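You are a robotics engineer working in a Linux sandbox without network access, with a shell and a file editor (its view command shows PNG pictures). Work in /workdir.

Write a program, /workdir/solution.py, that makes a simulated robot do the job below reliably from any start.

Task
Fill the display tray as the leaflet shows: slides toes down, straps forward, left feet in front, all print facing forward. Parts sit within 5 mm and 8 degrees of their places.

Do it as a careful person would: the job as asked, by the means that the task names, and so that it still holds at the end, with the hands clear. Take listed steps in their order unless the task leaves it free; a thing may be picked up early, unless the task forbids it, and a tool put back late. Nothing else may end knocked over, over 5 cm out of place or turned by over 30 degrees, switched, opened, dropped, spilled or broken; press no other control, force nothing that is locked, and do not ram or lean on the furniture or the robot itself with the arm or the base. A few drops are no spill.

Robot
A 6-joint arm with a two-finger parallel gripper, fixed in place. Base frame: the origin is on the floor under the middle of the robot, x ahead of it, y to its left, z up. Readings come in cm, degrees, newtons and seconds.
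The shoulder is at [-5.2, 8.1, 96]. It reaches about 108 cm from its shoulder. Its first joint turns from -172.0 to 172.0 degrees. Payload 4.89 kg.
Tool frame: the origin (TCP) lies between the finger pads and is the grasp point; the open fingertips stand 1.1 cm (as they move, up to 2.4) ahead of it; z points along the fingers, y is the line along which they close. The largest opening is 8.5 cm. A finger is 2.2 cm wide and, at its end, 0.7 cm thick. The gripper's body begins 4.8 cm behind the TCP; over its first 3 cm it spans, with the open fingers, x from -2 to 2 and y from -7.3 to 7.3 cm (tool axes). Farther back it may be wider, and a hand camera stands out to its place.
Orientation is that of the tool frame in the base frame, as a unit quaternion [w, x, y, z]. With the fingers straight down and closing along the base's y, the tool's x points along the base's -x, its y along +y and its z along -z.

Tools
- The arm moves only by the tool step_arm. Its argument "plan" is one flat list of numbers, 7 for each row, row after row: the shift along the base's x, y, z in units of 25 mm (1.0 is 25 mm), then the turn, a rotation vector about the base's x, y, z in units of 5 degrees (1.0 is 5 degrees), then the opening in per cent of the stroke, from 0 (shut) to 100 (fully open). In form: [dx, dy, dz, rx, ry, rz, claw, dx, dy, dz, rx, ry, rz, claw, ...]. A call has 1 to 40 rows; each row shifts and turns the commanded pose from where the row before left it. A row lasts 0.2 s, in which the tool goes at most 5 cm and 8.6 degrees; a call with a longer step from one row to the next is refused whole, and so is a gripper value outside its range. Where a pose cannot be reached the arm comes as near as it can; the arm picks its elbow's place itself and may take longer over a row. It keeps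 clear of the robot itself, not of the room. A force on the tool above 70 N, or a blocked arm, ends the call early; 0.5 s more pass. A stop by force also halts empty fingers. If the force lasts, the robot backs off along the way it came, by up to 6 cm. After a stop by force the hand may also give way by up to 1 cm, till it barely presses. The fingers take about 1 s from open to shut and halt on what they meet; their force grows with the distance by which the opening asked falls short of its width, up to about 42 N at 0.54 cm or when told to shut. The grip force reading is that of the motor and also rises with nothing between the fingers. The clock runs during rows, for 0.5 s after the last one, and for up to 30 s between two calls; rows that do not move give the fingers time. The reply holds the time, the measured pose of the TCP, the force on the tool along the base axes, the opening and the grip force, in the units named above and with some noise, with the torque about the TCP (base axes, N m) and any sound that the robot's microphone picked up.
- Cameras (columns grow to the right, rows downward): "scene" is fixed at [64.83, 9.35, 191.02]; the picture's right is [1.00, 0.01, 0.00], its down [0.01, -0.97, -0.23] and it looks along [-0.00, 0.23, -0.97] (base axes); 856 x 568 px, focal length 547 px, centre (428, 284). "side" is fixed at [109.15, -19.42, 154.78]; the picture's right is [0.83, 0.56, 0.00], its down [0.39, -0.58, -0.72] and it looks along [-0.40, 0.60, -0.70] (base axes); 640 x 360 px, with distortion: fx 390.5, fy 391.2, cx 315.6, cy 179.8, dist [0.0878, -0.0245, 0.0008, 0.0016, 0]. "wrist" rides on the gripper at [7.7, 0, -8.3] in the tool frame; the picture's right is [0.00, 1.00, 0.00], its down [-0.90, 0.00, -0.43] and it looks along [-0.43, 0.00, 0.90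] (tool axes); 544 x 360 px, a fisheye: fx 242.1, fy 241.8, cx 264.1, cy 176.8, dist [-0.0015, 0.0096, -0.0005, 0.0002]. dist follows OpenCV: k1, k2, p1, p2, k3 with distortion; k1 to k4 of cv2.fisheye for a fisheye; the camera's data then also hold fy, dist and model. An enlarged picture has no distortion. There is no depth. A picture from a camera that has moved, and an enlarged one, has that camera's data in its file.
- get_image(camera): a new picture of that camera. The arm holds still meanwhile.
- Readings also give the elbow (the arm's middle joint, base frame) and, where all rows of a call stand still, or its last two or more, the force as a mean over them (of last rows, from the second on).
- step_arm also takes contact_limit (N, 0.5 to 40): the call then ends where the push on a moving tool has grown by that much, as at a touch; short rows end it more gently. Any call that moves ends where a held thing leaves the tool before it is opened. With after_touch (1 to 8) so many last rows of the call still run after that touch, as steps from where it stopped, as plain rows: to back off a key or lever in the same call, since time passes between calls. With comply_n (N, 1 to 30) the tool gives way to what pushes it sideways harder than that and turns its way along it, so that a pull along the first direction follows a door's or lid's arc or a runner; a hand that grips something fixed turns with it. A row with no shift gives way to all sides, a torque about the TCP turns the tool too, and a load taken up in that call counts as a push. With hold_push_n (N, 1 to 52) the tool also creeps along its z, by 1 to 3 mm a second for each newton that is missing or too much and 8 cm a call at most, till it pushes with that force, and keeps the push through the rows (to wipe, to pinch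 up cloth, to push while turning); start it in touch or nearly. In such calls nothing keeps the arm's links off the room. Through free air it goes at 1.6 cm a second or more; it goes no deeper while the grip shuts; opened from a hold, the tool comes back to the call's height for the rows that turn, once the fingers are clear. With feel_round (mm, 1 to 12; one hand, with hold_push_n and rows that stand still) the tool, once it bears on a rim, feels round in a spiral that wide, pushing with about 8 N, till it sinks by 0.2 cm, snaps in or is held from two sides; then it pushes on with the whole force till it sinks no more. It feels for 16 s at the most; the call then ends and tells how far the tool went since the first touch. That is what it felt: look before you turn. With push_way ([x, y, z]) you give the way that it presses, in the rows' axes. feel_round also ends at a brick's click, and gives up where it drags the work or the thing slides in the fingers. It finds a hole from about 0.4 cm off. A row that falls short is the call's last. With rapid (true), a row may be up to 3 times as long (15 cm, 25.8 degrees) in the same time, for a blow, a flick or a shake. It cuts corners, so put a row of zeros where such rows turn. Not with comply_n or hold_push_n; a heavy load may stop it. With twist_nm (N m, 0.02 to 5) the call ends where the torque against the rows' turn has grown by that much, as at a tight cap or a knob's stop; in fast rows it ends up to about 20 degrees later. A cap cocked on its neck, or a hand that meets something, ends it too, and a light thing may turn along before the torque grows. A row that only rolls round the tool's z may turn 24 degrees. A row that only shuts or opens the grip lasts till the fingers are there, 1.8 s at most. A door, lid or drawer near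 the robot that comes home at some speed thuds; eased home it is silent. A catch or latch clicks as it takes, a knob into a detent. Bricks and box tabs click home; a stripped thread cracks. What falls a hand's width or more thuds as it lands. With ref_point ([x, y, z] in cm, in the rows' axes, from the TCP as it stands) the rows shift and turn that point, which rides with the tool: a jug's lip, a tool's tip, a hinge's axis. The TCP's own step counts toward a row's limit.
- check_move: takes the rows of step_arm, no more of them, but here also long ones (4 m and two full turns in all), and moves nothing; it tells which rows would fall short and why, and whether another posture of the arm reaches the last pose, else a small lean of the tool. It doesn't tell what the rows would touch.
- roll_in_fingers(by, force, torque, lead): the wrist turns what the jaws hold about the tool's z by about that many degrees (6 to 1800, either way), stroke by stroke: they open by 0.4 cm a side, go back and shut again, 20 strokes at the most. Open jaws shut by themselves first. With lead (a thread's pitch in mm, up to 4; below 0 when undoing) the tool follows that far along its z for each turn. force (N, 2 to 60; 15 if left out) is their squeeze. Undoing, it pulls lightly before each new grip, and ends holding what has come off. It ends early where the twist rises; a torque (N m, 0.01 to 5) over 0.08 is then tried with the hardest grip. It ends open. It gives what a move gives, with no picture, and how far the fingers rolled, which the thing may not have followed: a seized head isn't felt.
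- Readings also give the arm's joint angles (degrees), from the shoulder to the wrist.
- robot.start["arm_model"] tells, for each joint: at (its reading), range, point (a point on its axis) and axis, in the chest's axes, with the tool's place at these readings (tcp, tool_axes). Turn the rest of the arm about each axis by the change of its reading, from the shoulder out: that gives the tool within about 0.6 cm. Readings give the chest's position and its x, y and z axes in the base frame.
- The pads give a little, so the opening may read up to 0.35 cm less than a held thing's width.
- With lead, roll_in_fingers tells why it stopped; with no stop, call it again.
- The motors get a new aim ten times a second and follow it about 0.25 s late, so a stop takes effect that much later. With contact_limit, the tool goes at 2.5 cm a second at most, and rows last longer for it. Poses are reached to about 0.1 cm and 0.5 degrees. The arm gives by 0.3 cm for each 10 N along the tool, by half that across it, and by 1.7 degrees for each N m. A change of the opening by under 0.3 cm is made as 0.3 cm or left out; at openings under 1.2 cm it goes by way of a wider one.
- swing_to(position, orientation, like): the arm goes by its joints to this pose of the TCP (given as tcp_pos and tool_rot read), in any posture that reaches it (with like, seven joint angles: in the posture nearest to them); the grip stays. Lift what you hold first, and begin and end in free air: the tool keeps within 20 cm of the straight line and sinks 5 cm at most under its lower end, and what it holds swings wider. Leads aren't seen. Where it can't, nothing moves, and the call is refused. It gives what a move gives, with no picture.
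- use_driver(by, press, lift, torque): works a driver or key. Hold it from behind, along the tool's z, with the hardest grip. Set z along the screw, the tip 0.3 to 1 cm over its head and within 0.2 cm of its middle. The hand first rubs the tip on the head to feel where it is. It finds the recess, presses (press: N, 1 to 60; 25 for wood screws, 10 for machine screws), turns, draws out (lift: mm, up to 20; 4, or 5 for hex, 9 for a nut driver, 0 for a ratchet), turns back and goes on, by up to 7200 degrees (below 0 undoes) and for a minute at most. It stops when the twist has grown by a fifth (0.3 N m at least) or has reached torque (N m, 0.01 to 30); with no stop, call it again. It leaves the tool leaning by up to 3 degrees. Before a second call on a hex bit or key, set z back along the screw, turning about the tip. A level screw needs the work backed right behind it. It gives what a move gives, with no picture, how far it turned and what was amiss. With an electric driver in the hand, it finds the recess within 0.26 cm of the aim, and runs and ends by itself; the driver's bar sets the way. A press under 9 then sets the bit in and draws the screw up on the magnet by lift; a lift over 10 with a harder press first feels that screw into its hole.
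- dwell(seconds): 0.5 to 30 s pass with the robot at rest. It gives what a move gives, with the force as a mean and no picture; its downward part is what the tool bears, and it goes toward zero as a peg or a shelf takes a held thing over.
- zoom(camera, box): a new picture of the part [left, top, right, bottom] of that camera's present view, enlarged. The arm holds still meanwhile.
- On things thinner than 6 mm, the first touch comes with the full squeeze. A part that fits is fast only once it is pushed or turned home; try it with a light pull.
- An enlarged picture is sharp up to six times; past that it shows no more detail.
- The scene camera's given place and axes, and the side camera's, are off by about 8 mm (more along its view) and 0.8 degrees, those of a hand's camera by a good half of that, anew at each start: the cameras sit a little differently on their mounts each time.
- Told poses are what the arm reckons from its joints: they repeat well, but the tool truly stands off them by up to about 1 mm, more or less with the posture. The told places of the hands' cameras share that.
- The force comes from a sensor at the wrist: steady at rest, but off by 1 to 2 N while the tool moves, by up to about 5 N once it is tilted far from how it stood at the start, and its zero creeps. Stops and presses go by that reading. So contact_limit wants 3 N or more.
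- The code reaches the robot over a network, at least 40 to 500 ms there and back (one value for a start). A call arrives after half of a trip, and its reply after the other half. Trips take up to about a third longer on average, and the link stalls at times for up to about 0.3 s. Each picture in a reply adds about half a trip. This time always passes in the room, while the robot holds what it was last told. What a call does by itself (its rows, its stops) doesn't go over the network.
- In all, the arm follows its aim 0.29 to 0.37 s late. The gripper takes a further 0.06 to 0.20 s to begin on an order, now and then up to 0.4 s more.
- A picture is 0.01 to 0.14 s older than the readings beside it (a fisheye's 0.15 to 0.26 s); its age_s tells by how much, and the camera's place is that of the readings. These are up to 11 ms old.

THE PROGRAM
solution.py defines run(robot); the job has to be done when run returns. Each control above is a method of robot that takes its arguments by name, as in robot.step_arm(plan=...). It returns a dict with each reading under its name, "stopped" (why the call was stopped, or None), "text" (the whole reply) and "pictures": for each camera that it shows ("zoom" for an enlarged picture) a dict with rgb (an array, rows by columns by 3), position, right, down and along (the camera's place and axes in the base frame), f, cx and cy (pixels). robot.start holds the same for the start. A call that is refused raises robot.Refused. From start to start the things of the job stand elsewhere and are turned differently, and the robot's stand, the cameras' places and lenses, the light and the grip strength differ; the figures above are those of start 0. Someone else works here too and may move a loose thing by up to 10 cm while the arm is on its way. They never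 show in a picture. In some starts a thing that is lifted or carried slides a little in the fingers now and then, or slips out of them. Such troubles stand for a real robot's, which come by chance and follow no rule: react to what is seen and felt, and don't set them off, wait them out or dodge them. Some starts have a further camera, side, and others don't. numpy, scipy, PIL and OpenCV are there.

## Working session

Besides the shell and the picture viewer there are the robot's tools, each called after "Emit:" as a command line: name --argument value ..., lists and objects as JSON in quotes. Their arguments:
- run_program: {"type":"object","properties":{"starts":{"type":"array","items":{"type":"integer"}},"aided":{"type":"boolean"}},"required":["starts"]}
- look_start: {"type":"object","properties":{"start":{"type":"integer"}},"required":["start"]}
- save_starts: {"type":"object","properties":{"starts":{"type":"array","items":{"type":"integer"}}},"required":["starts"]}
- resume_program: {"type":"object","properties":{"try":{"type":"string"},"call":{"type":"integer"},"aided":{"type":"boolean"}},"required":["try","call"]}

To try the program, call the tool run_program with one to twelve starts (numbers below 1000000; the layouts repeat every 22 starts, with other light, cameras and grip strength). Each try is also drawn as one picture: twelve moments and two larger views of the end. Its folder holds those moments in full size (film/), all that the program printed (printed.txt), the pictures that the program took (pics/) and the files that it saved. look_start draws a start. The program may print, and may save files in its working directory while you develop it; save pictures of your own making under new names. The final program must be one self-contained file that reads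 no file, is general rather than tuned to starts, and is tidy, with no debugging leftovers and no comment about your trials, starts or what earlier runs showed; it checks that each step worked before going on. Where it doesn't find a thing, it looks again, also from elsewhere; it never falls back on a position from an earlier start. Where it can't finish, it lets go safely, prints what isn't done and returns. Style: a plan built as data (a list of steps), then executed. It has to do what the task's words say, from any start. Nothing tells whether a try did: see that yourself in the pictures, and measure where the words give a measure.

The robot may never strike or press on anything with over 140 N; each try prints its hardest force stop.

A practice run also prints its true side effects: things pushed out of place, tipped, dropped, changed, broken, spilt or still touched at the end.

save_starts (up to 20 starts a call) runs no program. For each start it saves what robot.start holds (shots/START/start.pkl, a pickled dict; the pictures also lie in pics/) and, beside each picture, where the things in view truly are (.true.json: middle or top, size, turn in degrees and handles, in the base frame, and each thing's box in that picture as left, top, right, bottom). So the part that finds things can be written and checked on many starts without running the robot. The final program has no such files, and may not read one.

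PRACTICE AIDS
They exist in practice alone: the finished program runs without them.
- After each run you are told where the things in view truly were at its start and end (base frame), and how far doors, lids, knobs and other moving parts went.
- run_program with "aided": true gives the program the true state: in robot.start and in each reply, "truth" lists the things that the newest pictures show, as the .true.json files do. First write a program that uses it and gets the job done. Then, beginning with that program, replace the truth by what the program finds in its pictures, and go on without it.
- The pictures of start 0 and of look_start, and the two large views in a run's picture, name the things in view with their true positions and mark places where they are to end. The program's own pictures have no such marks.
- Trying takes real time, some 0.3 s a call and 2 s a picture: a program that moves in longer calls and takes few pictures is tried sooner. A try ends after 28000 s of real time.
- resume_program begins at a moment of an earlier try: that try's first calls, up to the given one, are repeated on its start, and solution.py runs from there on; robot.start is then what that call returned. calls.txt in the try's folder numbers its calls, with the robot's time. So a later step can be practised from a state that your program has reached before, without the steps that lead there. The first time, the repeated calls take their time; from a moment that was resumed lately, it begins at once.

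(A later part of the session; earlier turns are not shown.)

```bash
cd /workdir; ls; wc -l src/*.py dev/*.py; cat dev/mk.sh; cat src/a_core.py
```

```text
dev
old
pics
runs
shots
solution.py
src
start0
v
   239 src/a_core.py
   361 src/b_vision.py
   184 src/c_things.py
   122 src/d_cell.py
   373 src/e_parts.py
   134 src/f_slides.py
   159 src/g_job.py
    37 dev/arm2.py
    78 dev/base.py
    28 dev/col.py
    17 dev/col2.py
    25 dev/col3.py
    23 dev/collect.py
     4 dev/collect2.py
    20 dev/drop.py
    15 dev/drops.py
     7 dev/ds.py
    22 dev/e1.py
    77 dev/fit0.py
    38 dev/hunt1.py
    13 dev/jam1.py
    26 dev/lib.py
    12 dev/mont.py
    23 dev/rv.py
    10 dev/st.py
    17 dev/strap1.py
    27 dev/t1.py
    17 dev/t10.py
    19 dev/t11.py
    13 dev/t12.py
    18 dev/t13.py
     8 dev/t2.py
     7 dev/t20.py
    17 dev/t21.py
     4 dev/t22.py
     8 dev/t23.py
    10 dev/t24.py
    22 dev/t25.py
    14 dev/t26.py
    19 dev/t3.py
    33 dev/t4.py
    21 dev/t5.py
    19 dev/t6.py
    18 dev/t7.py
    22 dev/t8.py
    26 dev/t9.py
    84 dev/wrap.py
     9 dev/zm.py
  2499 total
cd /workdir; cat src/[a-z]_*.py > solution.py; for f in "$@"; do cat dev/$f.py >> solution.py; done; python3 -c "import ast;ast.parse(open('solution.py').read())"
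"""Fill the display tray as the leaflet shows.

The job is the list PLAN at the end of this file. Each step finds its part with the cameras, takes
it, puts it in its place and looks whether it sits there.
Lengths are in cm, angles in degrees, and poses are 4 x 4 matrices in the base frame.
"""
from contextlib import suppress
from dataclasses import dataclass, field
from functools import cache, cached_property
from itertools import product

import cv2
import numpy as np
from numpy.linalg import inv, norm
from scipy.ndimage import map_coordinates
from scipy.spatial.transform import Rotation


class Trouble(Exception):
    """Something did not go as planned."""


class EmptyHand(Trouble):
    """The fingers were told to shut, and hold nothing."""


# ---------------------------------------------------------------------------------------- poses

X, Y, Z = np.eye(3)


def unit(v):
    return v / np.maximum(norm(v, axis=-1, keepdims=True), 1e-9)


def frame(origin, axes):
    pose = np.eye(4)
    pose[:3, :3], pose[:3, 3] = axes, origin
    return pose


def shift(x=0.0, y=0.0, z=0.0):
    return frame((x, y, z), np.eye(3))


def turn(axis, angle):
    return frame((0, 0, 0), cv2.Rodrigues(np.radians(angle) * np.asarray(axis, float))[0])


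def nudge(six):
    """The pose given by a shift and a rotation vector."""
    return shift(*six[:3]) @ turn(six[3:6], 1)


def rotation_vector(pose):
    return Rotation.from_matrix(pose[:3, :3]).as_rotvec(degrees=True)


def apply(pose, points):
    return np.asarray(points, float) @ pose[:3, :3].T + pose[:3, 3]


def at(pose):
    return pose[:3, 3]


def bearing(v):
    return np.degrees(np.arctan2(v[1], v[0]))


def heading(angle):
    return turn(Z, angle)[:3, 0]


def corners(low, high):
    return np.array(list(product(*zip(low, high))), float)


def span(low, high, step):
    return np.linspace(low, high, int(np.ceil((high - low) / step - 1e-6)) + 1)


def grid(*ranges):
    return np.stack(np.meshgrid(*ranges, indexing="ij"), -1).reshape(-1, len(ranges)).astype(float)


# ------------------------------------------------------------------------------------------ arm

SHOULDER = np.array([6.0, 0.0, 96.0])            # where the first two axes cross
UPPER_ARM, FOREARM, SIDE_STEP, WRIST, HAND = 42.5, 39.2, 13.4, 10.0, 24.21
JOINT_RANGE = np.array([(-168, 168), (-93, 110), (0, 161), (-63, 270), (20, 160), (-173, 173)])
STROKE = 8.51
DOWN = turn(Y, 180)                              # fingers down, closing along y, camera toward -x
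CAMERA = np.array([7.7, 0.0, -8.26])             # in the tool frame
CAMERA_TILT = 25.5


def solve_arm(tool):
    """Joint angles for a tool pose, the reach to spare, and the points along the arm."""
    along = tool[:3, 2]
    wrist = at(tool) - HAND * along - SHOULDER
    q1 = bearing(wrist) - np.degrees(np.arcsin(min(1, SIDE_STEP / norm(wrist[:2]))))
    out, side = heading(q1), heading(q1 + 90)
    link = unit(np.cross(along, side))
    knuckle = wrist - WRIST * link
    ahead, up = knuckle @ out, knuckle[2]
    stretch = np.hypot(ahead, up)
    q3 = np.arccos(np.clip((stretch**2 - UPPER_ARM**2 - FOREARM**2) / (2 * UPPER_ARM * FOREARM), -1, 1))
    q2 = np.arctan2(ahead, up) - np.arctan2(FOREARM * np.sin(q3), UPPER_ARM + FOREARM * np.cos(q3))
    q4 = q2 + q3 - np.arctan2(-link[2], link @ out)
    q5 = np.arccos(along @ side)
    q6 = np.arctan2(np.cross(tool[:3, 0], link) @ along, -link @ tool[:3, 0])
    elbow = UPPER_ARM * (np.sin(q2) * out + np.cos(q2) * Z)
    chain = [elbow, knuckle - (SIDE_STEP - 0.7) * side, knuckle + side, knuckle, wrist, wrist + 10 * along]
    return np.r_[q1, np.degrees([q2, q3, q4, q5, q6])], UPPER_ARM + FOREARM - stretch, SHOULDER + chain


def tool_axes(q):
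    return (turn(Z, q[0]) @ turn(Y, q[1] + q[2] - q[3]) @ turn(X, 90 - q[4]) @ DOWN @ turn(Z, q[5]))[:3, :3]


def reachable(tool, spare=0.5):
    q, left, _ = solve_arm(tool)
    return left >= spare and bool(np.all((q >= JOINT_RANGE[:, 0]) & (q <= JOINT_RANGE[:, 1])))


def outward(point):
    return unit((point - SHOULDER) * (1, 1, 0))


def drawn_in(tool, spare=1.0):
    """The pose, moved toward the robot as far as the reach asks."""
    for _ in range(8):
        lack = spare - solve_arm(tool)[1]
        if lack <= 0:
            break
        tool = shift(*outward(at(tool)) * -(lack + 0.05)) @ tool
    return tool


def fingertip(gap):
    """How far the fingertips stand ahead of the TCP at this opening."""
    return np.sqrt(5.75**2 - (gap / 2 - 0.57) ** 2) - 3.3


def hand_balls(gap):
    """Balls (x, y, z, radius) in the tool frame that cover the gripper and its camera."""
    tip, pad = fingertip(gap), gap / 2
    finger = [(x, pad + 0.35, tip - 0.35, 0.35) for x in (-0.8, 0, 0.8)]
    finger += [(x, pad + 0.6, tip - back, 0.65) for x in (-0.5, 0.5) for back in (1.5, 2.8)]
    finger += [(0, pad + 1.2, tip - 4.2, 1.3), (0, pad + 1.8, tip - 5.6, 1.5)]
    finger += [(x, y, -6.6, 1.6) for x in (-0.5, 0.5) for y in (1.2, 3.3, 4.7 + gap / 9)]
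    body = [(0, 0, -9.5, 4.0), (0, 0, -13, 4.2), (4.5, 0, -11.5, 2.2), (8.3, 0, -9.7, 2.7)]
    return np.vstack([finger, np.array(finger) * (1, -1, 1, 1), body])


def distance_to(points, boxes):
    """Each point's distance from the nearest of the boxes (pose, low, high); below 0 inside one."""
    poses, low, high = (np.array(column) for column in zip(*boxes))
    local = (points - poses[:, None, :3, 3]) @ poses[:, :3, :3]
    excess = np.maximum(low[:, None] - local, local - high[:, None])
    return np.min(norm(np.maximum(excess, 0), axis=2) + np.minimum(excess.max(2), 0), axis=0)


def clearance(tool, balls, boxes):
    """The least distance to the boxes from the arm and from balls that ride on the tool."""
    chain = solve_arm(tool)[2]
    links = np.linspace(chain[:-1], chain[1:], 6).reshape(-1, 3)
    radii = np.r_[balls[:, 3], np.full(len(links), 5.0)]
    return np.min(distance_to(np.vstack([apply(tool, balls[:, :3]), links]), boxes) - radii)


def straight(start, goal, step=4.0, angle=6.0):
    """Poses along the straight line, the goal included."""
    rotation = rotation_vector(goal @ inv(start))
    count = int(max(1, np.ceil(norm(at(goal) - at(start)) / step), np.ceil(norm(rotation) / angle)))
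    return [frame(at(start) + t * (at(goal) - at(start)), (turn(rotation, t) @ start)[:3, :3])
            for t in np.arange(1, count + 1) / count]


def sweep_round(start, goal):
    """Poses along an arc round the robot, on which the wrist's joints turn evenly."""
    def polar(tool):
        offset = at(tool) - SHOULDER
        return np.r_[bearing(offset), norm(offset[:2]), offset[2], solve_arm(tool)[0]]

    a, b = polar(start), polar(goal)
    change = abs(b - a)
    turning = change[3] + abs((b - a)[4:7] @ (1, 1, -1)) + change[7] + change[8]
    count = int(max(1, change[0] / 3, norm(change[1:3]) / 3.5, turning / 8) + 1)
    stations = np.linspace(a, b, count + 1)[1:-1]
    return [drawn_in(frame(SHOULDER + s[1] * heading(s[0]) + s[2] * Z, tool_axes(s[3:]))) for s in stations] + [goal]


class Arm:
    """Moves the tool and keeps the newest readings."""

    def __init__(self, robot):
        self.robot = robot
        self._read(robot.start)
        self.gap = min(self.width, STROKE)

    def _read(self, reply):
        w, x, y, z = reply["tool_rot"]
        self.pose = frame(reply["tcp_pos"], Rotation.from_quat([x, y, z, w]).as_matrix())
        self.width = reply["width"]
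        self.force = np.array(reply.get("mean force", reply["wrist_force"]), float)
        self.stopped = reply["stopped"]

    def follow(self, poses, touch=None):
        """Go through the poses and come to rest. Returns False if a touch, or anything else, ended the move early."""
        rows, last = [], self.pose
        for pose in poses:
            for part in straight(last, pose, 4.8, 8.4):
                rows.append((np.r_[(at(part) - at(last)) / 2.5, rotation_vector(part @ inv(last)) / 5], part))
                last = part
        rows += [(np.zeros(6), last)] * 2
        options = {"contact_limit": float(touch)} if touch else {}
        for first in range(0, len(rows), 40):
            batch = rows[first:first + 40]
            plan = [float(value) for row, _ in batch for value in (*row, 100 * self.gap / STROKE)]
            self._read(self.robot.step_arm(plan=plan, **options))
            if self.gap == 0 and (self.width < 0.15 or "left the tool" in (self.stopped or "")):
                raise EmptyHand("it is not in the fingers")
            if self.stopped or norm(at(self.pose) - at(batch[-1][1])) > 0.7:
                return False
        return True

    def settle(self, goal):
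        """Go to a pose close by, and take out the error that the readings show."""
        for _ in range(4):
            if norm(at(self.pose) - at(goal)) < 0.04 and norm(rotation_vector(goal @ inv(self.pose))) < 0.25:
                break
            self.follow(straight(self.pose, goal, 1.5))

    def grip(self, gap):
        self.gap = float(np.clip(gap, 0, STROKE))
        self.follow([])
        return self.width
```

```bash
cd /workdir; cat src/b_vision.py
```

```text
# --------------------------------------------------------------------------------------- vision

# Limits of sqrt(red) - sqrt(green) and of sqrt(blue) - sqrt(green), with the wood as white balance.
COLOURS = {
    "blue": [(-9, -0.4, 0.6, 9)], "pink": [(1.3, 4.0, -0.6, 1.05)], "green": [(-9, -0.2, -9, -1.1)],
    "orange": [(2.15, 4.4, -9, -1.8), (0.6, 4.4, -9, -2.85)], "purple": [(0.25, 2.1, 1.05, 9)],
    "red": [(3.7, 12, -2.3, 1.0)], "wood": [(0.65, 2.35, -2.9, -0.95)], "grey": [(-0.45, 0.95, -1.2, 0.45)],
}
WOOD_TINT = np.array([0.27, 0.0, -0.40])         # log of red, green and blue over green


@dataclass
class Camera:
    """What is learnt about a camera: the error of its mount, and its white balance."""
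    error: np.ndarray = field(default_factory=lambda: np.zeros(6))
    gain: np.ndarray = field(default_factory=lambda: np.ones(3, np.float32))

    def balance(self, views):
        pixels = np.log(np.vstack([view.rgb[::3, ::3].reshape(-1, 3) for view in views]) + 4)
        tint = pixels - pixels[:, [1]]
        wood = tint[np.all(abs(tint - WOOD_TINT) < (0.2, 1, 0.22), axis=1)]
        if len(wood) > 500:
            self.gain = np.exp(WOOD_TINT - np.median(wood, axis=0)).astype(np.float32)


class View:
    """An undistorted picture with its camera's pose. A picture from the hand also has the tool's."""

    def __init__(self, picture, camera, tool=None, gap=None):
        self.rgb = cv2.GaussianBlur(picture["rgb"].astype(np.float32), (0, 0), 0.7)
        self.focal, self.centre = picture["f"], np.array([picture["cx"], picture["cy"]]) - 0.5
        axes = Rotation.from_matrix(np.array([picture[k] for k in ("right", "down", "along")]).T).as_matrix()
        self.told = frame(picture["position"] if tool is None else apply(tool, CAMERA), axes)
        self.camera, self.tool, self._channels = camera, tool, {}
        self.free = np.ones(self.rgb.shape[:2], np.uint8)
        if tool is not None:
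            self._mask_hand(gap)

    @property
    def pose(self):
        return self.told @ nudge(self.camera.error)

    def pixels(self, local):
        """Where points, given in the camera's frame, lie in the picture."""
        return self.focal * local[..., :2] / np.maximum(local[..., 2:], 0.5) + self.centre

    def _mask_hand(self, gap):
        tip, pad = fingertip(gap), gap / 2
        finger = [corners((-1.1, pad, tip - 3.8), (1.1, pad + 0.9, tip)),
                  np.vstack([corners((-1.4, pad + 0.2, tip - 3.2), (1.4, pad + 1.7, tip - 3.2)),
                             corners((-2, min(pad, 1), -6), (2, 6.6, -6))])]
        for part in finger + [part * (1, -1, 1) for part in finger] + [corners((-3, -4.5, -8), (3, 4.5, -4.4))]:
            shape = self.pixels(apply(inv(self.pose) @ self.tool, part))
            cv2.fillConvexPoly(self.free, cv2.convexHull(np.round(shape).astype(np.int32)), 0)

    def channel(self, name):
        """A picture of one quality: how well a colour is met, brightness, thin bright lines or all hues."""
        if name not in self._channels:
            root = np.sqrt(self.rgb * self.camera.gain)
            red, green, blue = np.moveaxis(root, 2, 0)
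            if name in COLOURS:
                a, b = red - green, blue - green
                inside = [np.min([a - a0, a1 - a, b - b0, b1 - b], axis=0) for a0, a1, b0, b1 in COLOURS[name]]
                image = np.clip(0.5 + np.max(inside, axis=0) / 0.7, 0, 1)
            elif name == "bright":
                image = root.mean(2) / 1.5
            elif name == "rim":
                image = np.maximum(blue - 0.7 * red, 1.5) / 1.2
            elif name == "line":
                size = 2 * int(0.5 * self.focal / (at(self.pose)[2] - TABLE - 8)) + 3
                hill = cv2.morphologyEx(self.channel("bright"), cv2.MORPH_TOPHAT, np.ones((size, size)))
                image = np.tanh(2.5 * hill) * self.channel("wood")
            elif name == "plain":
                lines = self.line_distances.min(0)
                image = self.channel("wood") * np.clip(lines / 6, 0, 1)
            else:
                image = np.dstack([root.mean(2) / 1.5, (red - green) / 1.5, (blue - green) / 1.5])
            self._channels[name] = np.ascontiguousarray(image, np.float32)
        return self._channels[name]

    @cached_property
    def line_distances(self):
        """For each of eight directions, the pixels' distance from the nearest straight edge that runs that way."""
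        bright, _, blue = np.moveaxis(self.channel("hues"), 2, 0)
        finder = cv2.createLineSegmentDetector(cv2.LSD_REFINE_NONE, 0.7, 0.6, 1.1)
        found = [finder.detect(np.clip(image, 0, 255).astype(np.uint8))[0] for image in (24 * bright, 150 + 50 * blue)]
        sheets = np.ones((8, *bright.shape), np.uint8)
        for start, end in (line.reshape(2, 2) for lines in found if lines is not None for line in lines):
            if norm(end - start) > 12:
                for k in (-0.5, 0.5):
                    cv2.line(sheets[round(bearing(end - start) / 22.5 + k) % 8], *np.int32(np.round([start, end])), 0)
        return np.array([cv2.distanceTransform(sheet, cv2.DIST_L2, 3) for sheet in sheets])

    def sample(self, name, points):
        """The channel at points of the room; NaN where they are out of sight."""
        where = self.pixels(apply(inv(self.pose), points))[:, ::-1].T
        values = map_coordinates(self.channel(name), where, order=1)
        return np.where(map_coordinates(self.free, where, order=0) > 0, values, np.nan)

    def flattened(self, image, plane, half, step):
        """The image laid onto a plane, as a square map round the plane's origin, with rows along y."""
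        local = inv(self.pose) @ plane @ shift(-half * step, -half * step)
        lens = np.array([[self.focal, 0, self.centre[0]], [0, self.focal, self.centre[1]], [0, 0, 1]])
        mapping = lens @ np.c_[local[:3, :2] * step, at(local)]
        size = 2 * half + 1
        flat = cv2.warpPerspective(image, mapping, (size, size), flags=cv2.INTER_LINEAR | cv2.WARP_INVERSE_MAP)
        return flat * (np.add.outer(np.arange(size) * mapping[2, 1], np.arange(size) * mapping[2, 0]) > -mapping[2, 2])


def seen_share(views, name, points):
    """The mean of a channel over the points that the views show; 0 if they show none."""
    values = np.concatenate([view.sample(name, points) for view in views])
    return float(np.nanmean(values)) if np.isfinite(values).any() else 0.0


def plan_view(views, name, plane, half, step):
    """The mean of the views' channel on a plane, and how many of them show each spot."""
    total = sum(view.flattened(view.channel(name) * view.free, plane, half, step) for view in views)
    count = sum(view.flattened(view.free.astype(np.float32), plane, half, step) for view in views)
    return total / np.maximum(count, 1), count


def scan(views, pattern, centre, radius, yaws, step, count=1):
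    """The best (score, pose) on the table for a pattern of level patches.

    A patch is (channel, height, x0, x1, y0, y1, weight), and adds its weighted mean to the score.
    """
    inner = int(radius / step)
    half = inner + int(max(np.hypot(max(map(abs, p[2:4])), max(map(abs, p[4:6]))) for p in pattern) / step) + 2
    maps = {key: plan_view(views, key[0], shift(centre[0], centre[1], TABLE + key[1]), half, step)[0]
            for key in {patch[:2] for patch in pattern}}
    found = []
    for yaw in yaws:
        spin = cv2.getRotationMatrix2D((half, half), float(yaw), 1)
        sums = {key: cv2.integral(cv2.warpAffine(image, spin, image.shape), sdepth=cv2.CV_32F)
                for key, image in maps.items()}
        score = np.zeros((2 * inner + 1,) * 2, np.float32)
        for patch in pattern:
            x0, x1, y0, y1 = (half - inner + round(v / step) + k for v, k in zip(patch[2:6], (0, 1, 0, 1)))
            a, b, c, d = (sums[patch[:2]][y:y + len(score), x:x + len(score)] for y in (y0, y1) for x in (x0, x1))
            score += (d - b - c + a) * (patch[6] / ((x1 - x0) * (y1 - y0)))
        for _ in range(count):
            _, best, _, spot = cv2.minMaxLoc(score)
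            offset = (np.array(spot) - inner) * step
            found.append((best, shift(centre[0], centre[1], TABLE) @ turn(Z, yaw) @ shift(*offset)))
            cv2.circle(score, spot, int(3 / step), -9, -1)
    kept = []
    for best, pose in sorted(found, key=lambda item: -item[0]):
        if all(norm(at(pose) - at(other)) > 3 for _, other in kept):
            kept.append((best, pose))
    return kept[:count]


def edge(start, end, out, step=0.4):
    """Marks along a straight edge: rows of a point, the edge's way and the way out of the thing."""
    start, end = np.array(start, float), np.array(end, float)
    count = max(2, round(norm(end - start) / step))
    points = start + (np.arange(count)[:, None] + 0.5) / count * (end - start)
    return np.c_[points, np.tile(np.r_[unit(end - start), out], (count, 1))]


def strip(start, end, across, width=0.3, step=0.4):
    """Marks along both sides of a narrow face."""
    return np.vstack([edge(start + side * across * width / 2, end + side * across * width / 2, side * across, step)
                      for side in (-1, 1)])


def outline(parts, eye, step=0.3):
    """Marks along the outline of a union of convex parts, as seen from eye."""
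    ahead = unit(np.vstack(parts).mean(0) - eye)
    first = unit(np.cross(ahead, np.eye(3)[np.argmin(abs(ahead))]))
    axes = np.c_[first, np.cross(ahead, first), ahead]

    def flat(points):
        local = (points - eye) @ axes
        return local[:, :2] / np.maximum(local[:, 2:], 0.5)

    rings = [part[cv2.convexHull(flat(part).astype(np.float32), returnPoints=False)[:, 0]] for part in parts]
    marks = []
    for ring in rings:
        sides = np.roll(ring, -1, 0) - ring
        ends = np.cumsum(norm(np.cross(sides, unit(ring - eye)), axis=1))
        starts, along = np.r_[0, ends[:-1]], np.arange(step / 2, ends[-1], step)
        k = np.searchsorted(ends, along)
        points = ring[k] + sides[k] * ((along - starts[k]) / (ends[k] - starts[k]))[:, None]
        out = unit(np.cross(sides[k], points - eye))
        probes, clear = flat(points + 0.05 * out), np.ones(len(k), bool)
        for other in rings:
            shape = flat(other)
            way, offset = np.roll(shape, -1, 0) - shape, probes[:, None] - shape
            clear &= np.any(way[:, 0] * offset[..., 1] - way[:, 1] * offset[..., 0] < 0, axis=1)
        marks.append(np.c_[points, unit(sides[k]), out][clear])
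    return np.vstack(marks)


def free_share(eye, points, boxes):
    """How far along the way from eye to each point the first box is met; 1 where none is."""
    share = np.ones(len(points))
    for pose, low, high in boxes:
        start, end = apply(inv(pose), eye), apply(inv(pose), points)
        times = (np.array([low, high])[:, None] - start) / (end - start + 1e-9)
        enter, leave = np.maximum(times.min(0).max(1), 0), times.max(0).min(1)
        share = np.where(enter < leave, np.minimum(share, enter), share)
    return share


def unhidden(cues, boxes):
    """The cues without the marks that lie behind boxes, which are given in the same frame."""
    return lambda eye: [(name, marks[free_share(eye, marks[:, :3], boxes) == 1]) for name, marks in cues(eye)]


def find_edges(view, name, local, marks, reach):
    """Look across each mark for a drop of the channel (for "hues": any change) within reach.

    Returns, for the marks in sight, their points, the edges' pixels, the normals, the pixels per cm
    and whether an edge was found.
    """
    points = apply(local, marks[:, :3])
    spot = view.pixels(points)
    way = unit(view.pixels(points + 0.02 * marks[:, 3:6] @ local[:3, :3].T) - spot)
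    normal = way[:, ::-1] * (-1, 1)
    outer = view.pixels(points + 0.02 * marks[:, 6:9] @ local[:3, :3].T) - spot
    normal *= np.where(np.sum(outer * normal, axis=1, keepdims=True) < 0, -1, 1)
    shown = (points[:, 2] > 3) & (map_coordinates(view.free, spot[:, ::-1].T, order=0) > 0)
    points, spot, way, normal = points[shown], spot[shown], way[shown], normal[shown]
    scale = view.focal / points[:, 2]
    if not len(points):
        return marks[shown, :3], spot, normal, scale, scale > 0
    ticks = np.arange(-12, 13)
    pitch = np.maximum(reach * scale, 2.5) / 9
    lines = (spot[:, None] + (pitch[:, None] * ticks)[..., None] * normal[:, None]).astype(np.float32)
    profile = sum(cv2.remap(view.channel(name), lines + np.float32(k * way[:, None]), None, cv2.INTER_LINEAR,
                            borderMode=cv2.BORDER_REPLICATE) for k in (-2, -1, 0, 1, 2)) / 5
    drop = profile[:, :-4] - profile[:, 4:]
    drop = norm(drop, axis=2) if drop.ndim == 3 else drop
    peak = (drop[:, 1:-1] >= drop[:, :-2]) & (drop[:, 1:-1] > drop[:, 2:])
    k = np.argmax(np.sqrt(np.maximum(drop[:, 1:-1], 0)) * peak * np.exp(-0.5 * (ticks[3:-3] / 8) ** 2), axis=1)
    before, top, after = (drop[np.arange(len(k)), k + j] for j in range(3))
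    offset = ticks[3:-3][k] + np.clip(0.5 * (before - after) / np.minimum(before - 2 * top + after, -1e-6), -1, 1)
    found = peak[np.arange(len(k)), k] & (top > 0.1)
    return marks[shown, :3], spot + (offset * pitch)[:, None] * normal, normal, scale, found


def adjust(views, cues, placing, spread, reaches):
    """Vary numbers, from 0 and within their spread, till a model's edges lie on those in the views.

    placing(numbers, view) gives the model's pose in the camera's frame, and cues(eye) its pairs of
    channel and marks. Returns the numbers, and the share of the marks that then lie on an edge.
    """
    spread = np.array(spread, float)
    numbers, loose = np.zeros(len(spread)), np.flatnonzero(spread)
    for reach in reaches:
        groups = []
        for view in views:
            local = placing(numbers, view)
            rows = [find_edges(view, name, local, marks, reach) for name, marks in cues(at(inv(local)))]
            groups.append([np.concatenate(column) for column in zip(*rows)])
        scale, found = (np.concatenate([group[k] for group in groups]) for k in (3, 4))

        def misses(values):
            return np.concatenate([np.sum((view.pixels(apply(placing(values, view), points)) - edges) * normal, axis=1)
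                                   for view, (points, edges, normal, _, _) in zip(views, groups)])

        miss = misses(numbers)
        slope = np.array([(misses(numbers + 1e-3 * np.eye(len(spread))[k]) - miss) / 1e-3 for k in loose]).T
        width, change = np.maximum(0.45 * reach * scale, 1.0), np.zeros(len(loose))
        for _ in range(4):
            weight = found / (1 + ((miss + slope @ change) / width) ** 2) ** 2 / (2 * width) ** 2
            stiffness = slope.T @ (slope * weight[:, None]) + np.diag(spread[loose] ** -2)
            change = -np.linalg.solve(stiffness, slope.T @ (weight * miss) + numbers[loose] / spread[loose] ** 2)
        numbers[loose] += change
    close = found & (abs(miss + slope @ change) < np.maximum(0.08 * scale, 1.0))
    return numbers, close.sum() / max(len(close), 30)


def fit(views, cues, pose, spread, reaches=(0.8, 0.5, 0.3, 0.2, 0.12, 0.12), held=False):
    """Refine the pose of a thing, in the room or (held) in the tool's frame. Also gives the share that fits."""
    start = {view: inv(view.pose) @ (view.tool @ pose if held else pose) for view in views}
    numbers, share = adjust(views, cues, lambda values, view: start[view] @ nudge(values), spread, reaches)
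    return pose @ nudge(numbers), share


class Hunt:
    """Finds a thing that may lie in any pose, by scoring random poses and varying the best ones further.

    A coloured thing is known by its patches: pairs of a channel and the points that have it.
    A card is known by the marks along its edges, and has patches for its front and for its back.
    """

    ROUNDS = ((2500, 10, 2.0, 16, 11), (800, 25, 1.2, 10, 7), (250, 50, 0.7, 6, 4), (80, 80, 0.35, 3, 2.5))

    def __init__(self, views, boxes, patches, back=None, marks=None):
        self.views, self.patches, self.back, self.marks = views, patches, back, marks
        self.body = np.vstack([points for _, points in patches])
        self.random = np.random.default_rng(0)
        self.depths = []
        for view in views:
            size = view.free.shape[::-1]
            rays = (grid(range(1, size[1], 3), range(1, size[0], 3))[:, ::-1] - view.centre) / view.focal
            depth = 100 * free_share(at(view.pose), apply(view.pose, 100 * np.c_[rays, np.ones(len(rays))]), boxes)
            depth = cv2.resize(depth.reshape(len(range(1, size[1], 3)), -1), size, interpolation=cv2.INTER_NEAREST)
            self.depths.append(cv2.copyMakeBorder((depth * view.free)[1:-1, 1:-1], 1, 1, 1, 1, cv2.BORDER_CONSTANT))

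    def score(self, poses, slack):
        """The mean evidence for each pose, to which hidden points add nothing. Edges may be slack pixels off."""
        total = 0
        for view, depth in zip(self.views, self.depths):
            local = (inv(view.pose) @ poses).astype(np.float32)

            def project(points):
                points = points.astype(np.float32) @ local[:, :3, :3].transpose(0, 2, 1) + local[:, None, :3, 3]
                spot = view.pixels(points)
                column, row = np.moveaxis(np.clip(spot + 0.5, 0, np.array(depth.shape[::-1]) - 1).astype(int), 2, 0)
                return spot, (row, column), points[..., 2] < depth[row, column] + 0.7

            def area(patches, usual):
                values = [(view.channel(name)[index] - usual) * shown
                          for name, points in patches for _, index, shown in [project(points)]]
                return np.hstack(values).mean(1)

            if self.marks is None:
                total += area(self.patches, 0.4)
                continue
            facing = np.sum(local[:, :3, 1] * unit(local[:, :3, 3]), axis=1)
            total += np.minimum(2 * abs(facing), 0.8) * np.where(facing > 0, area(self.patches, 0.9), area(self.back, 0.9))
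            spot, index, shown = project(self.marks[:, :3])
            way = project(self.marks[:, :3] + self.marks[:, 3:6])[0] - spot
            sheet = np.round(bearing(np.moveaxis(way, 2, 0)) / 22.5).astype(int) % 8
            near = 1 / (1 + (view.line_distances[sheet, *index] / slack) ** 2)
            total += np.mean((near - 0.3) * shown * np.minimum(norm(way, axis=2) / 5, 1), axis=1)
        return total / len(self.views)

    def varied(self, poses, reach, angle):
        """Each pose shifted and turned about its middle at random, and kept over the table."""
        change = self.random.normal(size=(len(poses), 6)) * self.random.uniform(0.1, 1, (len(poses), 6))
        poses, middle = poses.copy(), self.body.mean(0)
        places = poses[:, :3, :3] @ middle + poses[:, :3, 3] + reach * change[:, :3]
        poses[:, :3, :3] = poses[:, :3, :3] @ Rotation.from_rotvec(angle * change[:, 3:], degrees=True).as_matrix()
        poses[:, :3, 3] = places - poses[:, :3, :3] @ middle
        poses[:, 2, 3] = np.maximum(poses[:, 2, 3], TABLE - (poses[:, 2, :3] @ self.body.T).min(1))
        return poses

    def best(self, seeds, count):
        """The best poses that differ from each other, starting near the seeds and far round them."""
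        seeds = np.array(seeds)[np.arange(15000) % len(seeds)]
        poses = np.vstack([self.varied(seeds, *spread) for spread in ((2, 15), (6, 60), (10, 150), (16, 150))])
        scores = np.hstack([self.score(batch, 12) for batch in np.split(poses, 20)])
        for keep, rounds, reach, angle, slack in self.ROUNDS:
            poses = poses[np.argsort(-scores)[:keep]]
            scores = self.score(poses, slack)
            for _ in range(rounds):
                trials = self.varied(poses, reach, angle)
                gains = self.score(trials, slack) - scores
                poses[gains > 0], scores = trials[gains > 0], scores + np.maximum(gains, 0)
        found = []
        for k in np.argsort(-scores):
            if all(abs(apply(poses[k], self.body) - apply(other, self.body)).max() > 2 for _, other in found):
                found.append((scores[k], poses[k]))
        return found[:count]
```

```bash
cd /workdir; cat src/c_things.py src/d_cell.py
```

```text
# --------------------------------------------------------------------------------------- things

TABLE = 74.0
ON_TABLE = (3, 3, 0, 0, 0, 15)                   # spread of a pose that only slides and turns

# The tray's origin lies on the table under its middle, with x to the right and y to the rear.
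TRAY_X, TRAY_Y, WALL, RIM, BACK_RIM, FLOOR = 13.75, 6.1, 0.3, 10.1, 11.3, 0.4
TRAY_PARTS = [corners((-TRAY_X, -TRAY_Y, 0), (TRAY_X, TRAY_Y, RIM)),
              corners((WALL - TRAY_X, TRAY_Y - WALL, 0), (TRAY_X - WALL, TRAY_Y, BACK_RIM))]
TRAY_WALLS = [((-TRAY_X, y0, 0), (TRAY_X, y1, z)) for y0, y1, z in
              ((-TRAY_Y, TRAY_Y, FLOOR), (-TRAY_Y, WALL - TRAY_Y, RIM), (5.1, 5.4, RIM), (TRAY_Y - WALL, TRAY_Y, BACK_RIM))]
TRAY_WALLS += [((x, -TRAY_Y, 0), (x + WALL, TRAY_Y, RIM)) for x in (-TRAY_X, TRAY_X - WALL)]
TRAY_RIM = np.vstack(
    [strip(np.array([-13, y, z]), np.array([13, y, z]), Y) for y, z in ((-5.95, RIM), (5.25, RIM), (5.95, BACK_RIM))]
    + [strip(np.array([x, -5.6, RIM]), np.array([x, 4.9, RIM]), X, step=0.25) for x in (-13.6, 13.6)])
TRAY_PATTERN = [("blue", RIM, -13.5, 13.5, -5.9, 5.9, 0.5), ("blue", 1, -13.5, 13.5, -5.9, 5.9, 0.5)]
TRAY_PATTERN += [("blue", z, *side, -0.1) for z in (1, RIM) for side in
                 ((-15.5, -14.2, -6, 6), (14.2, 15.5, -6, 6), (-13, 13, -8, -6.6), (-13, 13, 7.2, 8.5))]


def tray_outline(eye):
    return [("blue", outline(TRAY_PARTS, eye, 0.5))]


def tray_rim(eye):
    return [("rim", TRAY_RIM)]


# A slide's origin lies under its middle, with y toward the toe. Rows of a right sole: y, left and right side.
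SOLE = np.array([(-7.43, -0.4, 0.4), (-7.2, -1.1, 1.05), (-6.9, -1.55, 1.5), (-6.5, -1.85, 1.8), (-6, -2.05, 2.0),
                 (-5, -2.2, 2.17), (-3, -2.2, 2.2), (-1.3, -2.33, 2.33), (0, -2.55, 2.5), (2, -2.9, 2.78),
                 (3.5, -2.97, 2.8), (5, -2.9, 2.6), (6, -2.62, 2.22), (6.5, -2.35, 1.9), (7, -1.85, 1.4),
                 (7.28, -1.35, 0.9), (7.45, -0.65, 0.25)])


def slide_parts(foot):
    """The heel, the forefoot and the strap as convex parts."""
    rim = np.vstack([SOLE[:, [2, 0]], SOLE[::-1, [1, 0]]])
    inward = unit(np.roll(rim, -1, 0) - np.roll(rim, 1, 0))[:, ::-1] * (-1, 1)
    spring = 0.055 * np.maximum(rim[:, 1] - 4.3, 0) ** 2
    rings = np.array([np.c_[rim + inset * inward, z + spring] for z, inset in
                      ((0.05, 0.6), (0.45, 0.22), (0.9, 0.02), (1.35, 0), (1.7, 0.13), (1.95, 0.4))])
    arc = np.radians(np.arange(0, 181, 15))
    rise = np.sin(arc) ** 0.8
    strap = np.vstack([np.c_[x + half * np.cos(arc), y + lean * rise, 1.6 + (top - 1.6) * rise] for x, half, y, lean, top in
                       ((0, 2.38, -1.3, 0.45, 4.72), (-0.08, 2.78, 4.1, -0.35, 3.55))])
    parts = [rings[:, rim[:, 1] <= -3].reshape(-1, 3), rings[:, abs(rim[:, 1] + 2) < 1.1].reshape(-1, 3),
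             rings[:, rim[:, 1] > -2].reshape(-1, 3), strap]
    return [part * (1 if foot == "right" else -1, 1, 1) for part in parts]


SLIDE_PARTS = {foot: slide_parts(foot) for foot in ("left", "right")}


def slide_pattern(colour):
    inside = [(-1.8, 1.8, -7, -1.5, 0.45), (-2.4, 2.4, -1.5, 6.5, 0.55)]
    outside = [(-3.6, -2.8, -7, -2), (2.8, 3.6, -7, -2), (-4.4, -3.6, 0, 7), (3.6, 4.4, 0, 7), (-2, 2, -9, -8),
               (-2, 2, 8, 9)]
    return [(colour, 1.7, *patch) for patch in inside] + [(colour, 1.7, *patch, -0.12) for patch in outside]


def slide_cues(colour, foot):
    return lambda eye: [(colour, outline(SLIDE_PARTS[foot], eye))]


def read_foot(view, pose):
    """How well the print on a slide's heel matches each of the two words."""
    def sharpened(image):
        return image - cv2.GaussianBlur(image, (0, 0), 4)

    heel = sharpened(view.flattened(view.channel("bright"), pose @ shift(0, -5.8, 1.4), 50, 0.04)[::-1])
    match = {}
    for foot, size in (("left", (56, 16)), ("right", (57, 13))):
        word = cv2.putText(np.zeros((120, 500), np.uint8), foot.upper(), (20, 100), cv2.FONT_HERSHEY_SIMPLEX, 3, 255, 11)
        x, y, w, h = cv2.boundingRect(word)
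        word = cv2.resize(word[y:y + h, x:x + w].astype(np.float32), size, interpolation=cv2.INTER_AREA)
        word = -cv2.GaussianBlur(np.pad(word, ((1, 1), (0, 0))), (0, 0), 0.8)[:, 7:-7]
        match[foot] = cv2.matchTemplate(heel[32:70, 18:83], sharpened(word), cv2.TM_CCOEFF_NORMED).max()
    return match


# Cards, clips and the star stand upright: the origin is the middle of the top edge, x runs along it
# and the print faces -y.
LONG, SHORT, HEADER = 13.4, 5.4, 13.3            # half lengths
DIVIDER_HEIGHT, HEADER_HEIGHT, STAND = 9.5, 16.55, 0.5
COLUMN, RACK_PITCH, DIVIDER_Y = 6.8, 3.5, -0.35


def card_ends(half, eye, top, bottom):
    """Marks along the upright edges of a card, between two heights."""
    marks = outline([corners((-half, -0.15, bottom), (half, 0.15, top))], eye, 0.15)
    return marks[(marks[:, 2] > bottom + 0.01) & (abs(marks[:, 0]) > half - 0.01)]


def divider_cues(half, depth=7.0):
    top = strip(-X * (half - 0.2), X * (half - 0.2), Y)

    def cues(eye):
        marks = [card_ends(half, eye, 0, -depth)]
        if half == LONG and abs(eye[1]) > 6:
            marks += [strip(np.array([x, 0, -1.0]), np.array([x, 0, -3.5]), X, 0.34, 0.3) for x in (-COLUMN, 0, COLUMN)]
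        return [("bright", top), ("hues", np.vstack(marks))]
    return cues


def divider_pattern(half, rows=(0,)):
    height, share = STAND + DIVIDER_HEIGHT, 1 / len(rows)
    patches = [(-half, half, -0.1, 0.1, 1), (-half, half, -0.7, -0.4, -0.5), (-half, half, 0.4, 0.7, -0.5),
               (-half - 2, -half - 0.4, -0.1, 0.1, -0.15), (half + 0.4, half + 2, -0.1, 0.1, -0.15)]
    return [("line", height, x0, x1, y + y0, y + y1, weight * share) for y in rows for x0, x1, y0, y1, weight in patches]


HEADER_PATTERN = [("red", 14.2, -6, 6, -0.3, 0.3, 1.2), ("blue", 5.5, -12.5, 12.5, -0.3, 0.3, 0.2),
                  ("blue", 7.2, -12.5, 12.5, -0.3, 0.3, 0.3)]
HEADER_PATTERN += [("grey", z, -12.5, 12.5, -0.2, 0.2, 0.2) for z in (9.9, 12.3, 16.3)]
HEADER_PATTERN += [(name, z, x - 0.5, x + 0.5, -0.3, 0.3, weight) for side in (-1, 1) for name, z, x, weight in
                   (("blue", 7.2, side * 12.4, 0.1), ("blue", 7.2, side * 14, -0.1), ("red", 14.2, side * 8.3, -0.3))]


def wave(height, swing, crest, period):
    x = np.arange(-12.8, 13, 0.4)
    points = np.c_[x, np.full_like(x, -0.15), height + swing * np.cos(2 * np.pi * (x - crest) / period)]
    way = unit(np.gradient(points, axis=0))
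    return np.c_[points, way, np.cross(way, Y)]


HEADER_TOP = strip(-X * 11.8, X * 11.8, Y)
HEADER_WAVES = np.vstack([wave(-8.15, 0.4, 2.2, 8.87), wave(-9.7, 0.3, 5.0, 6.65)])
HEADER_LOGO = np.vstack([edge((-6.6, -0.15, -1.9), (-6.6, -0.15, -4), -X, 0.15),
                         edge((6.65, -0.15, -2.9), (6.65, -0.15, -4), X, 0.15)])


def header_cues(eye):
    sides = card_ends(HEADER, eye, -1.3, -10.5)
    cues = [("hues", np.vstack([HEADER_TOP, sides[sides[:, 2] < -1.4]]))]
    return cues + ([("hues", HEADER_WAVES), ("red", HEADER_LOGO)] if eye[1] < -4 else [])


# The origin of a clip, and of the star, is the top of the block that joins its legs.
CLIP_HALF, CLIP_BLOCK, CLIP_ON_RAIL, RAIL_PITCH, STAR_MIDDLE, STAR_RADIUS = 1.8, 0.4, 4.6, 5.5, 1.85, 2.25


def clip_body(half):
    return np.array([(x, y, z) for x in (-half, half) for y, z in ((-0.35, 0), (0.35, 0), (0.35, -2.2), (-0.35, -3))])


STAR_PARTS = [clip_body(1.0)] + [
    np.array([(r * np.sin(np.radians(a)), y, STAR_MIDDLE + r * np.cos(np.radians(a))) for y in (-0.15, 0.15)
              for r, a in ((0, 0), (1.75, k - 18), (STAR_RADIUS, k), (1.75, k + 18))]) for k in range(0, 360, 36)]


def clip_cues(colour):
    parts = STAR_PARTS if colour == "red" else [clip_body(CLIP_HALF)]
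    return lambda eye: [(colour, outline(parts, eye, 0.12))]


def clip_pattern(colour, top):
    half = 1.0 if colour == "red" else CLIP_HALF
    pattern = [(top - 0.3, 0.2 - half, half - 0.2, -0.2, 0.2, 0.5), (top - 2.4, 0.2 - half, half - 0.2, -0.4, -0.2, 0.5),
               (top - 4, -half, half, -0.9, -0.4, -0.3)]
    pattern += [(top - 1.5, x - 0.5, x + 0.5, -0.3, 0.1, -0.25) for x in (-half - 0.9, half + 0.9)]
    if colour == "red":
        pattern += [(top + 3.0, -1, 1, -0.1, 0.1, 0.3), (top + 0.8, -1.5, 1.5, -0.1, 0.1, 0.3)]
    pattern += [(top + (4.6 if colour == "red" else 0), -half, half, 0.9, 1.8, -0.3)]
    return [(colour, *patch) for patch in pattern]


CLIP_FACE = np.vstack([edge((-1.7, -0.35, -3), (1.7, -0.35, -3), -Z, 0.12)]
                      + [edge((side * CLIP_HALF, -0.35, -0.7), (side * CLIP_HALF, -0.35, -2.9), side * X, 0.12)
                         for side in (-1, 1)])

# The leaflet leans back from the middle of its lower edge.
LEAFLET_BOUNDS = [((-22.5, 0.55 * z - 0.5, 0), (22.5, 24, z + 4)) for z in range(0, 25, 4)]
LEAFLET_PATTERN = [("wood", 0, -21, 21, -2.5, -0.5, 1), ("grey", 0, -21, 21, 0.5, 2.5, 1), ("wood", 9, -20, 20, 4, 6, -1),
                   ("grey", 0, -30, -22.5, 0.5, 2.5, -0.7), ("grey", 0, -21, -17, 0.5, 2.5, 0.4),
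                   ("blue", 9, -20, 20, 4, 12, 2)]

# What the leaflet shows, in the tray's frame.
COLUMNS = {"pink": -1.5 * COLUMN, "green": -0.5 * COLUMN, "orange": 0.5 * COLUMN, "purple": 1.5 * COLUMN}
SHORT_SIDES = {"left": -1, "middle": 0, "right": 1}
SOLE_Y = {"right": 4.85, "left": -0.75}          # where the soles stand: right feet behind, left feet in front
SLOT_Y, SLOT_FLOOR, STAR_X = 5.6, 5.6, 10.1


# ------------------------------------------------------------------------------ moving and looking

class Thing:
    """Boxes that the arm keeps off. A thing stands on the table, or rides on another or on the arm."""

    def __init__(self, cell, *bounds):
        self.cell, self.bounds = cell, np.array(bounds, float)
        self.base = self.local = None
        cell.things.append(self)

    @property
    def pose(self):
        return self.local if self.base is None else self.base.pose @ self.local

    def locate(self, pose, base=None):
        self.base, self.local = base, pose if base is None else inv(base.pose) @ pose

    def boxes(self, seen_from=np.eye(4)):
        return [(inv(seen_from) @ self.pose, *box) for box in self.bounds]

    def points(self, step):
        return np.vstack([grid(*(span(a, b, step) for a, b in zip(*box))) for box in self.bounds])


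class Cell:
    """The arm, its cameras and what is known to stand round it."""

    def __init__(self, robot):
        self.robot, self.arm = robot, Arm(robot)
        self.wrist, self.overhead = Camera(), Camera()
        self.things = []

    @property
    def held(self):
        return next((thing for thing in self.things if thing.base is self.arm), None)

    def obstacles(self, *but):
        return [box for thing in self.things if thing.local is not None and thing not in (self.held, *but)
                for box in thing.boxes()]

    def balls(self, gap):
        """Balls that cover the hand and what it holds."""
        if not self.held:
            return hand_balls(gap)
        points = apply(self.held.local, self.held.points(3.0))
        return np.vstack([hand_balls(self.arm.width), np.c_[points, np.full(len(points), 0.3)]])

    def room(self, tool, gap, *but):
        """How far the empty hand and the arm are, at this pose, from all but the given things."""
        return clearance(tool, hand_balls(gap), self.obstacles(*but)) if reachable(tool) else -99

    def travel(self, goal, gap=STROKE):
        """Go to a pose over whatever stands in between. An empty hand opens to gap on the way."""
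        arm = self.arm
        arm.gap = arm.gap if self.held else gap
        balls, start = self.balls(max(gap, min(arm.width, STROKE))), arm.pose
        boxes = self.obstacles() + [(shift(z=TABLE), np.array([-200, -200, -9]), np.array([200, 200, 0]))]
        wanted = min(3.0, clearance(start, balls, boxes), clearance(goal, balls, boxes)) - 0.1
        routes = []
        for level in range(0 if norm(at(goal) - at(start)) < 12 else 18, 50, 6):
            up, down = ([pose] + [drawn_in(shift(z=rise) @ pose)
                                  for rise in span(0, max(0, TABLE + level - at(pose)[2]), 3.5)[1:]]
                        for pose in (start, goal))
            route = up[1:] + sweep_round(up[-1], down[-1]) + down[-2::-1]
            routes.append((min(clearance(pose, balls, boxes) for pose in route), route))
            if routes[-1][0] >= wanted:
                break
        self.go(max(routes, key=lambda item: item[0])[1])

    def go(self, poses):
        if not self.arm.follow(poses):
            raise Trouble(f"the arm did not get through ({self.arm.stopped})")

    def rise(self, height, step=2.0):
        self.go([drawn_in(pose, 0.4) for pose in straight(self.arm.pose, shift(z=height) @ self.arm.pose, step)])

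    def lower(self, *goals, limit=5.0):
        """Go down through the poses, or till the hand meets something. Returns the height that is left."""
        legs = zip((self.arm.pose, *goals), goals)
        self.arm.follow([pose for leg in legs for pose in straight(*leg, 0.5)], touch=limit)
        return at(self.arm.pose)[2] - at(goals[-1])[2]

    def snap(self, target, radius):
        """A picture from the hand of a point's surroundings."""
        local = apply(inv(self.arm.pose @ shift(*CAMERA) @ turn(Y, -CAMERA_TILT) @ turn(Z, 90)), target)
        lens = self.robot.start["pictures"]["wrist"]
        size = np.array(lens["rgb"].shape[1::-1])
        half = np.clip(lens["f"] * np.arctan(radius / norm(local)), 45, size[1] / 2 - 1)
        spot = (lens["cx"], lens["cy"]) + lens["f"] * np.arctan2(norm(local[:2]), local[2]) * unit(local[:2])
        spot = np.clip(spot, half, size - half)
        reply = self.robot.zoom(camera="wrist", box=[float(v) for v in (*(spot - half), *(spot + half))])
        return View(reply["pictures"]["zoom"], self.wrist, self.arm.pose, self.arm.width)

    def look(self, target, azimuth, pitch, distance, radius, roll=0.0):
        """Point the hand's camera at a target along an azimuth, pitch away from straight down."""
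        place = target + distance * apply(turn(Z, azimuth) @ turn(Y, -pitch), Z)
        for _ in range(60):
            ahead, back = unit(target - place), -heading(azimuth + roll)
            back = unit(back - ahead * (back @ ahead))
            tool = frame(place, np.c_[back, np.cross(ahead, back), ahead]) @ turn(Y, 13) @ shift(*-CAMERA)
            if solve_arm(tool)[1] < 1:
                place = place - outward(place)
            elif not reachable(tool):
                azimuth += 10 if solve_arm(tool)[0][5] > 0 else -10
                place = place + outward(place)
            elif clearance(tool, self.balls(STROKE), self.obstacles()) < 3:
                place = place + 1.5 * Z
            else:
                self.travel(tool)
                return self.snap(target, radius)
        raise Trouble("there is no place to look from")

    def look_down(self, target, distance, radius):
        return self.look(target, bearing(outward(target)), 8, distance, radius)

    def look_overhead(self):
        rows, columns = self.robot.start["pictures"]["scene"]["rgb"].shape[:2]
        view = View(self.robot.zoom(camera="scene", box=[0, 0, columns, rows])["pictures"]["zoom"], self.overhead)
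        self.overhead.balance([view])
        return view
```

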